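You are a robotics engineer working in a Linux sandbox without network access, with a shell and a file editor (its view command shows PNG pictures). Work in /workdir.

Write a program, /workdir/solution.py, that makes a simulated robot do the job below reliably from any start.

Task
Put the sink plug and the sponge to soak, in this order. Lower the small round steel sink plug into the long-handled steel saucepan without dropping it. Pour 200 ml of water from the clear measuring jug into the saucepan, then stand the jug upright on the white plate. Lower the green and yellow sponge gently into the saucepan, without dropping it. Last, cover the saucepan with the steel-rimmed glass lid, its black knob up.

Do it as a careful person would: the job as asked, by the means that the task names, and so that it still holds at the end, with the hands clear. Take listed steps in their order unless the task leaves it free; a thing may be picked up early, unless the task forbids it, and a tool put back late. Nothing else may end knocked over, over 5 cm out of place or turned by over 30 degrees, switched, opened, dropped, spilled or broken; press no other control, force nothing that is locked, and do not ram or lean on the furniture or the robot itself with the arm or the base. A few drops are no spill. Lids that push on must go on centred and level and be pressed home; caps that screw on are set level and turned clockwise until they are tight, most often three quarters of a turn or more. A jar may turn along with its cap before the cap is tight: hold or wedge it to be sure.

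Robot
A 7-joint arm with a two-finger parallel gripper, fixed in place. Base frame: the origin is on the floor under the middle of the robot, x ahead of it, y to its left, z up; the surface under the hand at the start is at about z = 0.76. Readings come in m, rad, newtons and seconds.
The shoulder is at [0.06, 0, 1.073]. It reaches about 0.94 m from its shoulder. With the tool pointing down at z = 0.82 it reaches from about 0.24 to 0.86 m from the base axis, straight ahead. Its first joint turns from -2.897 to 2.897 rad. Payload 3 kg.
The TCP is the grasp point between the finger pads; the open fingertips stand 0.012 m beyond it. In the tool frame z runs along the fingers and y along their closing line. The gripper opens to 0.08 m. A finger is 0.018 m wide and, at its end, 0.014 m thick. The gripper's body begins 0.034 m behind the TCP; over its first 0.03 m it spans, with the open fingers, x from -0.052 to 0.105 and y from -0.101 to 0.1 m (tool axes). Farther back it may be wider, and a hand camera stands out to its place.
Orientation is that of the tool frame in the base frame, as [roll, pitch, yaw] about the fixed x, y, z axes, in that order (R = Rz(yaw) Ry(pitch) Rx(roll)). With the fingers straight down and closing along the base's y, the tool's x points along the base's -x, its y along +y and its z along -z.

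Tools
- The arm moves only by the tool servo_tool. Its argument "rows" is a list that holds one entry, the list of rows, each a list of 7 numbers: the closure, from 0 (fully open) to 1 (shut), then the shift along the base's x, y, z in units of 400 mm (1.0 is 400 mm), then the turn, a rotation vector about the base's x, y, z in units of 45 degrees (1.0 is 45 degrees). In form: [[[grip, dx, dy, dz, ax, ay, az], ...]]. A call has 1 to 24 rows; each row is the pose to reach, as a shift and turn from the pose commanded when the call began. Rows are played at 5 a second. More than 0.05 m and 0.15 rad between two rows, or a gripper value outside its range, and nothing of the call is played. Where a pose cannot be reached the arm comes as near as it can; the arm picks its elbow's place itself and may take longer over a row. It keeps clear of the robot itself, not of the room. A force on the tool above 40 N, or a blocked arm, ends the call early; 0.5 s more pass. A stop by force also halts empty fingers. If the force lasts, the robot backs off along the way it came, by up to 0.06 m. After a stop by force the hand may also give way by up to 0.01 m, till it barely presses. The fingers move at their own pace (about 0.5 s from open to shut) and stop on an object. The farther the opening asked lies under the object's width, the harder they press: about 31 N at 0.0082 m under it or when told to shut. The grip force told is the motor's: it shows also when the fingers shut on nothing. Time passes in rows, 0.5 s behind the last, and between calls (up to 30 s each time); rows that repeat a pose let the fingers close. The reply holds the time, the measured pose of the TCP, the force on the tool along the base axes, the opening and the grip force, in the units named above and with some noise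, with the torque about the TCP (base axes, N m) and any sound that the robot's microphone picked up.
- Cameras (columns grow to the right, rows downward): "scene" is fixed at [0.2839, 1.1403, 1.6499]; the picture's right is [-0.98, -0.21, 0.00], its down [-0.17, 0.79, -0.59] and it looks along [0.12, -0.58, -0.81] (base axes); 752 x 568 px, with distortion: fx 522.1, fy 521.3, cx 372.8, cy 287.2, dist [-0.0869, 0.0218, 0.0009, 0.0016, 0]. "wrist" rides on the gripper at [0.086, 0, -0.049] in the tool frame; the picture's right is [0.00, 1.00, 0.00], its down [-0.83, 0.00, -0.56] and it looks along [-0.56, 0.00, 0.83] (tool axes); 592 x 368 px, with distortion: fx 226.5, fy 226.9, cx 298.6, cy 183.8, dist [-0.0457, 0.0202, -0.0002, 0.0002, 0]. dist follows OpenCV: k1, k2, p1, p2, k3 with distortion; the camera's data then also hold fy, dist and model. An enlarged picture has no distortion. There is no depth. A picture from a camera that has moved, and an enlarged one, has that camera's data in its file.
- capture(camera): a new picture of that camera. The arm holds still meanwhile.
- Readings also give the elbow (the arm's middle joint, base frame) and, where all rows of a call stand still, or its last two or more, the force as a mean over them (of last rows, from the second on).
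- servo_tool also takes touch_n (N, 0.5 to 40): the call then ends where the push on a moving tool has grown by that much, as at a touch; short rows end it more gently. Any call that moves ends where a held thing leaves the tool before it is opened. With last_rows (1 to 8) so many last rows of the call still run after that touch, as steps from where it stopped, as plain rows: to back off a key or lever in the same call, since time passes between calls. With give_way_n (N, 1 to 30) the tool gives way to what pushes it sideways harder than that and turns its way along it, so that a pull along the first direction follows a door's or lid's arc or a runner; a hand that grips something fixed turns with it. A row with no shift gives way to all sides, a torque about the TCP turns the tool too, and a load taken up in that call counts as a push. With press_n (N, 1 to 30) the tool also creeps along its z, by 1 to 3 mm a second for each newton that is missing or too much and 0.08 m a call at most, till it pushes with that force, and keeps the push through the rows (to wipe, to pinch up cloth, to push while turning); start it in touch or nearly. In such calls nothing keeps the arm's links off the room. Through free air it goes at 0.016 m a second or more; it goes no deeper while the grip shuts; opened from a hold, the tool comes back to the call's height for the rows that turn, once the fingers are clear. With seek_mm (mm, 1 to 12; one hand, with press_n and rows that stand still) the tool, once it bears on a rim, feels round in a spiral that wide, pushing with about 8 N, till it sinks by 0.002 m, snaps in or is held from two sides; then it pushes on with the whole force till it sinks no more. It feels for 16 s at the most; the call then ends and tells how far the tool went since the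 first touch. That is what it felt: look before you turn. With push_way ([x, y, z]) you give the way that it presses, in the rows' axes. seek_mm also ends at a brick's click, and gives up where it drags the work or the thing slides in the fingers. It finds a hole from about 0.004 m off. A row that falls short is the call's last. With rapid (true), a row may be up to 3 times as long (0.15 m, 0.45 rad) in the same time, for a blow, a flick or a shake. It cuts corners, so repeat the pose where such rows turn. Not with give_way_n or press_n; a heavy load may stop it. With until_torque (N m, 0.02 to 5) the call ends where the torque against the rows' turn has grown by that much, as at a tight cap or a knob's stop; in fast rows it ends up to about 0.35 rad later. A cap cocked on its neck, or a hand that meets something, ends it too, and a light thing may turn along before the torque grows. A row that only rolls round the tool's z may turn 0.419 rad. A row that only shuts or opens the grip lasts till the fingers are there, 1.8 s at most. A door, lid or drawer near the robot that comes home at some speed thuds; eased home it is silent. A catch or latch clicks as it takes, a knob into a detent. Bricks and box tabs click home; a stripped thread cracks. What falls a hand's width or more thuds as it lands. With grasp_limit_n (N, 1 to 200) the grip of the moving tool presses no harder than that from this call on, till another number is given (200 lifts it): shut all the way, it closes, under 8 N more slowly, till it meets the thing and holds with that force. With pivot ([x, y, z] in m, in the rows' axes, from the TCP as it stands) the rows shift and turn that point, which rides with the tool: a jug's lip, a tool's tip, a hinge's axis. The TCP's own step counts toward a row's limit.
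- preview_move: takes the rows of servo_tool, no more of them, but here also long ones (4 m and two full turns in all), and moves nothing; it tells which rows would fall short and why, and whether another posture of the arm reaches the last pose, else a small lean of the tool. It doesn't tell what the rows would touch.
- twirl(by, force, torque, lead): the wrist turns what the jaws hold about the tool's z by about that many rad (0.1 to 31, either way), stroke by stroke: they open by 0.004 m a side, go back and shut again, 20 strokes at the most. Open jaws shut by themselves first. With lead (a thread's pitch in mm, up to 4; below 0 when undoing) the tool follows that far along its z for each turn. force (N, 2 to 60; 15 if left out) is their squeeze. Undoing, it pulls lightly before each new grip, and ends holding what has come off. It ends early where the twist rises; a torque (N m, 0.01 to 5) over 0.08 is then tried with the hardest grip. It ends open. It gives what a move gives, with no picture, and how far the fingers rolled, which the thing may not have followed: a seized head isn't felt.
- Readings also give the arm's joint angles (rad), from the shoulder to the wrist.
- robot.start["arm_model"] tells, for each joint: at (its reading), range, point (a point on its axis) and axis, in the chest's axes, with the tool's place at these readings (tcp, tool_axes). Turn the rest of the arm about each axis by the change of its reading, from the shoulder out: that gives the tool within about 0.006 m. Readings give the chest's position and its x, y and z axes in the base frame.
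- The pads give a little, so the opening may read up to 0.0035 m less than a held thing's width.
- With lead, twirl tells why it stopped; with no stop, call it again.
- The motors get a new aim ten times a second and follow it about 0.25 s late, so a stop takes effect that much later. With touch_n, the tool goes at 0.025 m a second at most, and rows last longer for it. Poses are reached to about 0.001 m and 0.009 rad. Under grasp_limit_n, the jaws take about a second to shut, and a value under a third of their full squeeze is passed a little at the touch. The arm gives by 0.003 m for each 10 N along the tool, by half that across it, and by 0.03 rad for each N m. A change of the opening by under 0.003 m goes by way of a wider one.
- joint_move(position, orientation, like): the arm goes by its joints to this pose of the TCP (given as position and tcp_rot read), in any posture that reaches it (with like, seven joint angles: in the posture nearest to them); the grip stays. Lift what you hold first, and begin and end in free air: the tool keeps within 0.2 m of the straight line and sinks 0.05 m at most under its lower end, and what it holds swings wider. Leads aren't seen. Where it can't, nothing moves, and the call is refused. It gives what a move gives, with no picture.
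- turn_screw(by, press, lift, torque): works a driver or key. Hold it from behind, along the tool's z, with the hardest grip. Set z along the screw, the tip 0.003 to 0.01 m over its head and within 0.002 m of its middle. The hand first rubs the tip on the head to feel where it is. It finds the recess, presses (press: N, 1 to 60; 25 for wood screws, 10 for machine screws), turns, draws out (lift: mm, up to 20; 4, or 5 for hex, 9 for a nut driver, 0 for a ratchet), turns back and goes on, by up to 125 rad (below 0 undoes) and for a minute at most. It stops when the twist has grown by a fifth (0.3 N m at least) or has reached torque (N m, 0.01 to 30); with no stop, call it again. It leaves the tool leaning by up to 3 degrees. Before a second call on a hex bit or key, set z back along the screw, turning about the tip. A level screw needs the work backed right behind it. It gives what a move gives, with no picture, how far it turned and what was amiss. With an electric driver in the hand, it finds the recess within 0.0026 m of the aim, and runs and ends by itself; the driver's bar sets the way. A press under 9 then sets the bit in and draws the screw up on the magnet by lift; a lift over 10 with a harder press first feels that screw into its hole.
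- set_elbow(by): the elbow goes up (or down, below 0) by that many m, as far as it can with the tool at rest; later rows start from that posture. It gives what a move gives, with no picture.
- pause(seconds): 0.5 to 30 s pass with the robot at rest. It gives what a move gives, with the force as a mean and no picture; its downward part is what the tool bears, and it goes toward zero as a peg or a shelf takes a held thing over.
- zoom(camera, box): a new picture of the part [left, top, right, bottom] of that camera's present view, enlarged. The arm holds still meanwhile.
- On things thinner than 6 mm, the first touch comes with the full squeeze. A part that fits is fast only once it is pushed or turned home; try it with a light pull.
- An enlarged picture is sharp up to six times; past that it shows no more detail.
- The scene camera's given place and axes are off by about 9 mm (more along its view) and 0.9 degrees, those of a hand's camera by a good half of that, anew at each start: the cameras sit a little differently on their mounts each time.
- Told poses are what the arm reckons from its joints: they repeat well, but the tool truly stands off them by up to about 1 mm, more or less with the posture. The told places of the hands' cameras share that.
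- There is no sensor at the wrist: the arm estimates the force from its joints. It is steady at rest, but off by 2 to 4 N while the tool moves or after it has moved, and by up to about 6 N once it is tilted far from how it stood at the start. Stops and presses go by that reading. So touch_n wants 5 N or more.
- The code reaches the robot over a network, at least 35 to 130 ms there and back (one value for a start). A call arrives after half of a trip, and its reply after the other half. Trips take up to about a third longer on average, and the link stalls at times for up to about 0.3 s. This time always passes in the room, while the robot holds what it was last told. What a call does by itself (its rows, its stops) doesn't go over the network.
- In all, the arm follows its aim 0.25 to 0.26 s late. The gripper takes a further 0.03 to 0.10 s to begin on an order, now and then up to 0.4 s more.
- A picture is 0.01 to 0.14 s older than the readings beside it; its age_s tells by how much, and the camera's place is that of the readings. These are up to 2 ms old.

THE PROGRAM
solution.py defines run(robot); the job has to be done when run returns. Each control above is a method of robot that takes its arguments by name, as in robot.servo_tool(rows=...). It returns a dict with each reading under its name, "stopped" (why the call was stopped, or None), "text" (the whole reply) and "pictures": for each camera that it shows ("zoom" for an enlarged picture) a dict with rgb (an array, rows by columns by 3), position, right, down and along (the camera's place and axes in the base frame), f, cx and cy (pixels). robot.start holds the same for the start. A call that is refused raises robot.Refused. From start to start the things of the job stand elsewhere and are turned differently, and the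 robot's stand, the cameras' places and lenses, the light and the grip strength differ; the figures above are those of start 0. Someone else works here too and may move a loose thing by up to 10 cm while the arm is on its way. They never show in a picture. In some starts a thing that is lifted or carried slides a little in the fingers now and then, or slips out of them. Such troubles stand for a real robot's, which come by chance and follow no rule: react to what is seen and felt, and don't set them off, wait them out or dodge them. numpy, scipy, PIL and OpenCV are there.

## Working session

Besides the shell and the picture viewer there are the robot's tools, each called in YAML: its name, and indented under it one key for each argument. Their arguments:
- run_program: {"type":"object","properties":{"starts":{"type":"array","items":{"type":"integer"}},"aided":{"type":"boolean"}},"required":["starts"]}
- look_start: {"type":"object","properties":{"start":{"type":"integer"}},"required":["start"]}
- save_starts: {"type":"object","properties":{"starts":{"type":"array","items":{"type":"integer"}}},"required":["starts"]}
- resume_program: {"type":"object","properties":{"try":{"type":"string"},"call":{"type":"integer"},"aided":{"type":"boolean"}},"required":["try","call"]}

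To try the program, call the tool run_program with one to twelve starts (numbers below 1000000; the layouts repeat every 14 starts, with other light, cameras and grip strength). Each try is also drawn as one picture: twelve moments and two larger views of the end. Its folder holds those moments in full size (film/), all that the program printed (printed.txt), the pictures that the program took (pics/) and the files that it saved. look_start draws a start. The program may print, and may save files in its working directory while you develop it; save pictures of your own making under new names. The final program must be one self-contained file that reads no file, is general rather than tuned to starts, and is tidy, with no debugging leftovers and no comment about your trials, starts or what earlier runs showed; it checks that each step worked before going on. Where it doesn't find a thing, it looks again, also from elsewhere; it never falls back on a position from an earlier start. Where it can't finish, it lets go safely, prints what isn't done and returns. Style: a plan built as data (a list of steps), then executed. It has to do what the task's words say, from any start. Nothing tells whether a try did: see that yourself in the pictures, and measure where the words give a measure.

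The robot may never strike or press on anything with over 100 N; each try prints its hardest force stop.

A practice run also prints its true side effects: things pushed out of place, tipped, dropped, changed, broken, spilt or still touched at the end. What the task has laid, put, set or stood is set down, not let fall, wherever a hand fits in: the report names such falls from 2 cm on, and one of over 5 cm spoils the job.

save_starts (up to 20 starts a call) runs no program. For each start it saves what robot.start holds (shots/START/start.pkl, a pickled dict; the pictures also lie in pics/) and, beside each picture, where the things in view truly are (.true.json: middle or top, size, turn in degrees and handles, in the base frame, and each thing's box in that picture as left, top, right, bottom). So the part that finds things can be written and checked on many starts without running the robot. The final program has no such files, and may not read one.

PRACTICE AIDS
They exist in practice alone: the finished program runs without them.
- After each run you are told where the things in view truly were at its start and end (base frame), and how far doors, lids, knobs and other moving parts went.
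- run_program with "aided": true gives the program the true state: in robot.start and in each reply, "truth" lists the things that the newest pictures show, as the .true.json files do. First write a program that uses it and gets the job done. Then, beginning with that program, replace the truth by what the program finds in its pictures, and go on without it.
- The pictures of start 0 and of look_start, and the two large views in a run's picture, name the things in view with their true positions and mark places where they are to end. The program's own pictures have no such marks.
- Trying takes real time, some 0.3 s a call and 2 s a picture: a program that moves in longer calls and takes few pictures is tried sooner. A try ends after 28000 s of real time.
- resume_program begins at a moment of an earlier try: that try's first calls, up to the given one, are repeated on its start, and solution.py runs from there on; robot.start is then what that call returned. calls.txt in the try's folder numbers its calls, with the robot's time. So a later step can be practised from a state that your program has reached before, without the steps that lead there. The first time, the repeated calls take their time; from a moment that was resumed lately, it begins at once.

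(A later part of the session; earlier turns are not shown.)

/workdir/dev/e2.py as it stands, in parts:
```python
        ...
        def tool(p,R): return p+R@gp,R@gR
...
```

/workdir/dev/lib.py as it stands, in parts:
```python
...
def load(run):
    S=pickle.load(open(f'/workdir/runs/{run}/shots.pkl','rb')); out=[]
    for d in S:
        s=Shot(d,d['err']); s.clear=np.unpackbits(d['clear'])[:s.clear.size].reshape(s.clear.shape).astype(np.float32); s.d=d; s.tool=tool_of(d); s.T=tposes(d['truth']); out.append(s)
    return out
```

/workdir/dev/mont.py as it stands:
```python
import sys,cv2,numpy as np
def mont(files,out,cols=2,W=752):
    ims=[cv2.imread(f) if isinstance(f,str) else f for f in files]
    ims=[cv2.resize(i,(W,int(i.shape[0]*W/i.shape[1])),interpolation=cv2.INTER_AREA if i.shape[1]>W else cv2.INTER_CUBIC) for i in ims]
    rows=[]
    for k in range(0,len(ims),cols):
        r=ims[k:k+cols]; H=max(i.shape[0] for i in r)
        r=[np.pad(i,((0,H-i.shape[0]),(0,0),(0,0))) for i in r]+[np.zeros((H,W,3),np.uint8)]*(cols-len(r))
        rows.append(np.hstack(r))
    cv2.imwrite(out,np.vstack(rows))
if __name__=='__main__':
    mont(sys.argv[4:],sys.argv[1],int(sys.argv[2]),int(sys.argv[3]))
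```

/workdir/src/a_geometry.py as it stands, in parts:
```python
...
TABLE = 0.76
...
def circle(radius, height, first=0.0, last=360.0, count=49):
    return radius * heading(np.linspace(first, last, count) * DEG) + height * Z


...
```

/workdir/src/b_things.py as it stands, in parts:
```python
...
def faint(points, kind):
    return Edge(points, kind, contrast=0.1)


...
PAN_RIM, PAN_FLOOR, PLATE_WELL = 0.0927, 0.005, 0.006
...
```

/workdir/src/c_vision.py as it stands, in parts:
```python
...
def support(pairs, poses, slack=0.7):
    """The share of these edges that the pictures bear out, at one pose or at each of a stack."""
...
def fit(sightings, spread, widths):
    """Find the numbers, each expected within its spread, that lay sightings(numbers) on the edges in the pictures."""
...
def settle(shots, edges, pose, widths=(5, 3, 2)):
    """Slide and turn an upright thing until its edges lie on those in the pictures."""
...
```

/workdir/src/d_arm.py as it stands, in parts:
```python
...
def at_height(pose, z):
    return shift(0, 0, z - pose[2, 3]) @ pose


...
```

View /workdir/view/a.png

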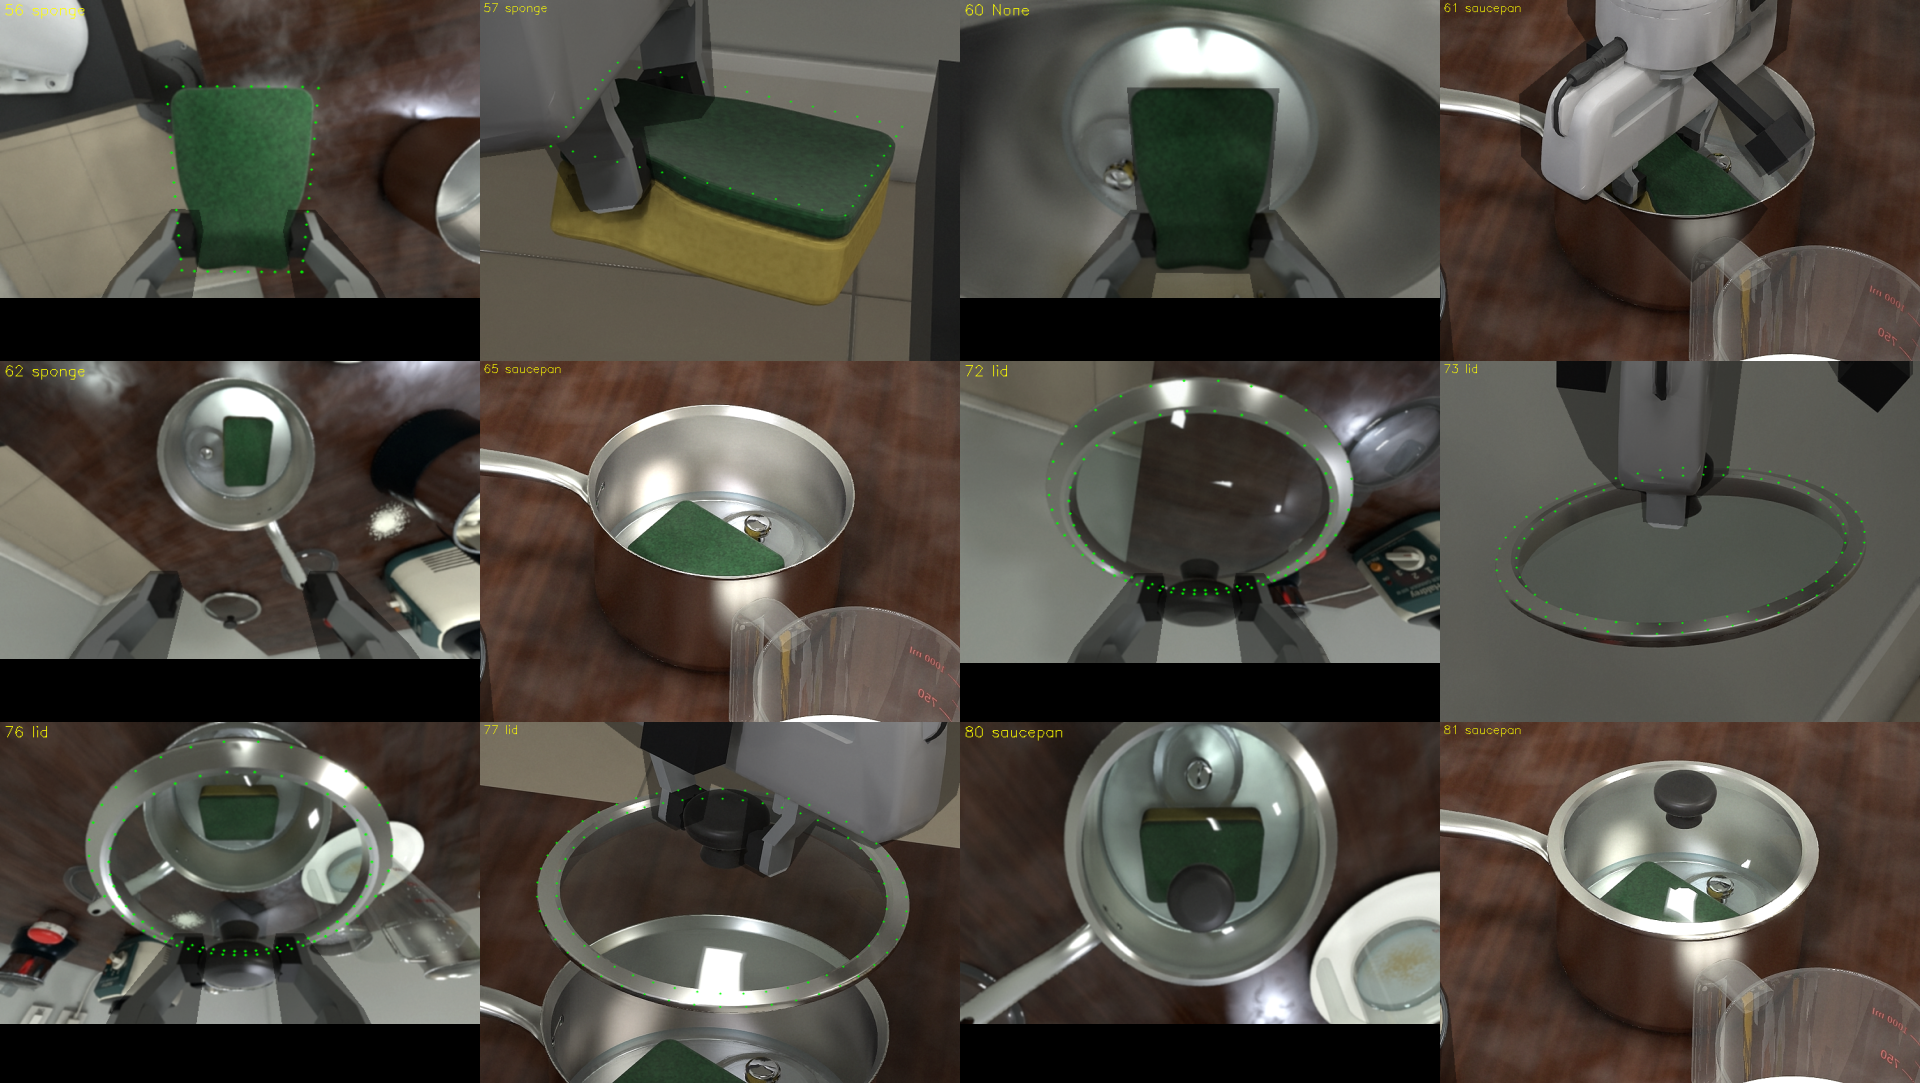

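```bash
cd /workdir && cat > dev/t15.py <<'E'
from lib import *
S=load('011_start8')
for r0,z0 in((0.0897,0.009),(0.08,0.011)):
  for ids in ((72,76),(73,77),(72,73,76,77)):
    def sg(n): return [(S[i],faint(circle(r0+n[0],z0+n[1]),'any'),S[i].tool@S[i].d['seat']) for i in ids]
    n=fit(sg,np.array([.003,.003]),(6,4,3)); print(ids,(r0+n[0])*1000,(z0+n[1])*1000,[round(float(support([(a,b)],c)),2) for a,b,c in sg(n)])
# plug in pan
for run in('011_start8','011_start0'):
    S=load(run)
    for i in (13,14):
        s=S[i]; p=at_height(s.T['plug'],TABLE+PAN_FLOOR)
        p=settle([s],[faint(circle(.0335,.003,count=25),'any')],p)
        R=np.arange(.005,.04,.00025)
        for z in(0.001,0.004,0.007):
            sc=np.array([support([(s,faint(circle(r,z,count=25),'any'))],p) for r in R])
            print(run,i,z,[(round(R[k]*1000,1),round(float(sc[k]),2)) for k in np.argsort(-sc) if sc[k]==sc[max(0,k-5):k+6].max()][:5])
E
python dev/t15.py | sed 's/np.float64//g'
```

```text
(72, 76) 90.18552863648358 10.627626437791937 [0.69, 0.85]
(73, 77) 89.73079853339549 9.18532468352638 [0.71, 0.58]
(72, 73, 76, 77) 90.2090045758473 9.538135344441663 [0.7, 0.65, 0.87, 0.77]
(72, 76) 79.28198435390121 10.571943305901351 [0.8, 0.73]
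(73, 77) 78.7736688248438 9.7361347622454 [0.76, 0.67]
(72, 73, 76, 77) 79.15486240541117 10.11441475946863 [0.79, 0.66, 0.74, 0.83]
011_start8 13 0.001 [((6.0), 0.91), ((33.3), 0.85), ((27.8), 0.8), ((24.8), 0.78), ((20.0), 0.65)]
011_start8 13 0.004 [((7.3), 0.91), ((5.0), 0.9), ((32.3), 0.86), ((28.5), 0.79), ((11.8), 0.79)]
011_start8 13 0.007 [((8.0), 0.9), ((32.8), 0.84), ((11.5), 0.83), ((35.8), 0.82), ((25.5), 0.8)]
011_start8 14 0.001 [((33.8), 0.84), ((30.3), 0.67), ((6.8), 0.66), ((24.0), 0.45), ((39.8), 0.43)]
011_start8 14 0.004 [((33.8), 0.82), ((27.3), 0.7), ((7.3), 0.63), ((39.8), 0.45), ((14.8), 0.39)]
011_start8 14 0.007 [((7.0), 0.88), ((27.5), 0.75), ((34.8), 0.57), ((38.5), 0.55), ((10.3), 0.55)]
011_start0 13 0.001 [((6.8), 0.87), ((5.0), 0.87), ((28.3), 0.86), ((36.3), 0.83), ((32.8), 0.82)]
011_start0 13 0.004 [((28.8), 0.86), ((5.5), 0.86), ((32.3), 0.85), ((26.5), 0.84), ((35.5), 0.81)]
011_start0 13 0.007 [((5.0), 0.91), ((25.8), 0.88), ((32.8), 0.85), ((12.3), 0.84), ((36.0), 0.84)]
011_start0 14 0.001 [((34.0), 0.91), ((5.0), 0.79), ((29.0), 0.6), ((9.5), 0.58), ((26.5), 0.56)]
011_start0 14 0.004 [((33.8), 0.92), ((5.2), 0.87), ((27.3), 0.78), ((37.8), 0.62), ((15.5), 0.46)]
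011_start0 14 0.007 [((6.8), 0.83), ((27.8), 0.74), ((32.3), 0.68), ((34.8), 0.65), ((12.3), 0.56)]
```

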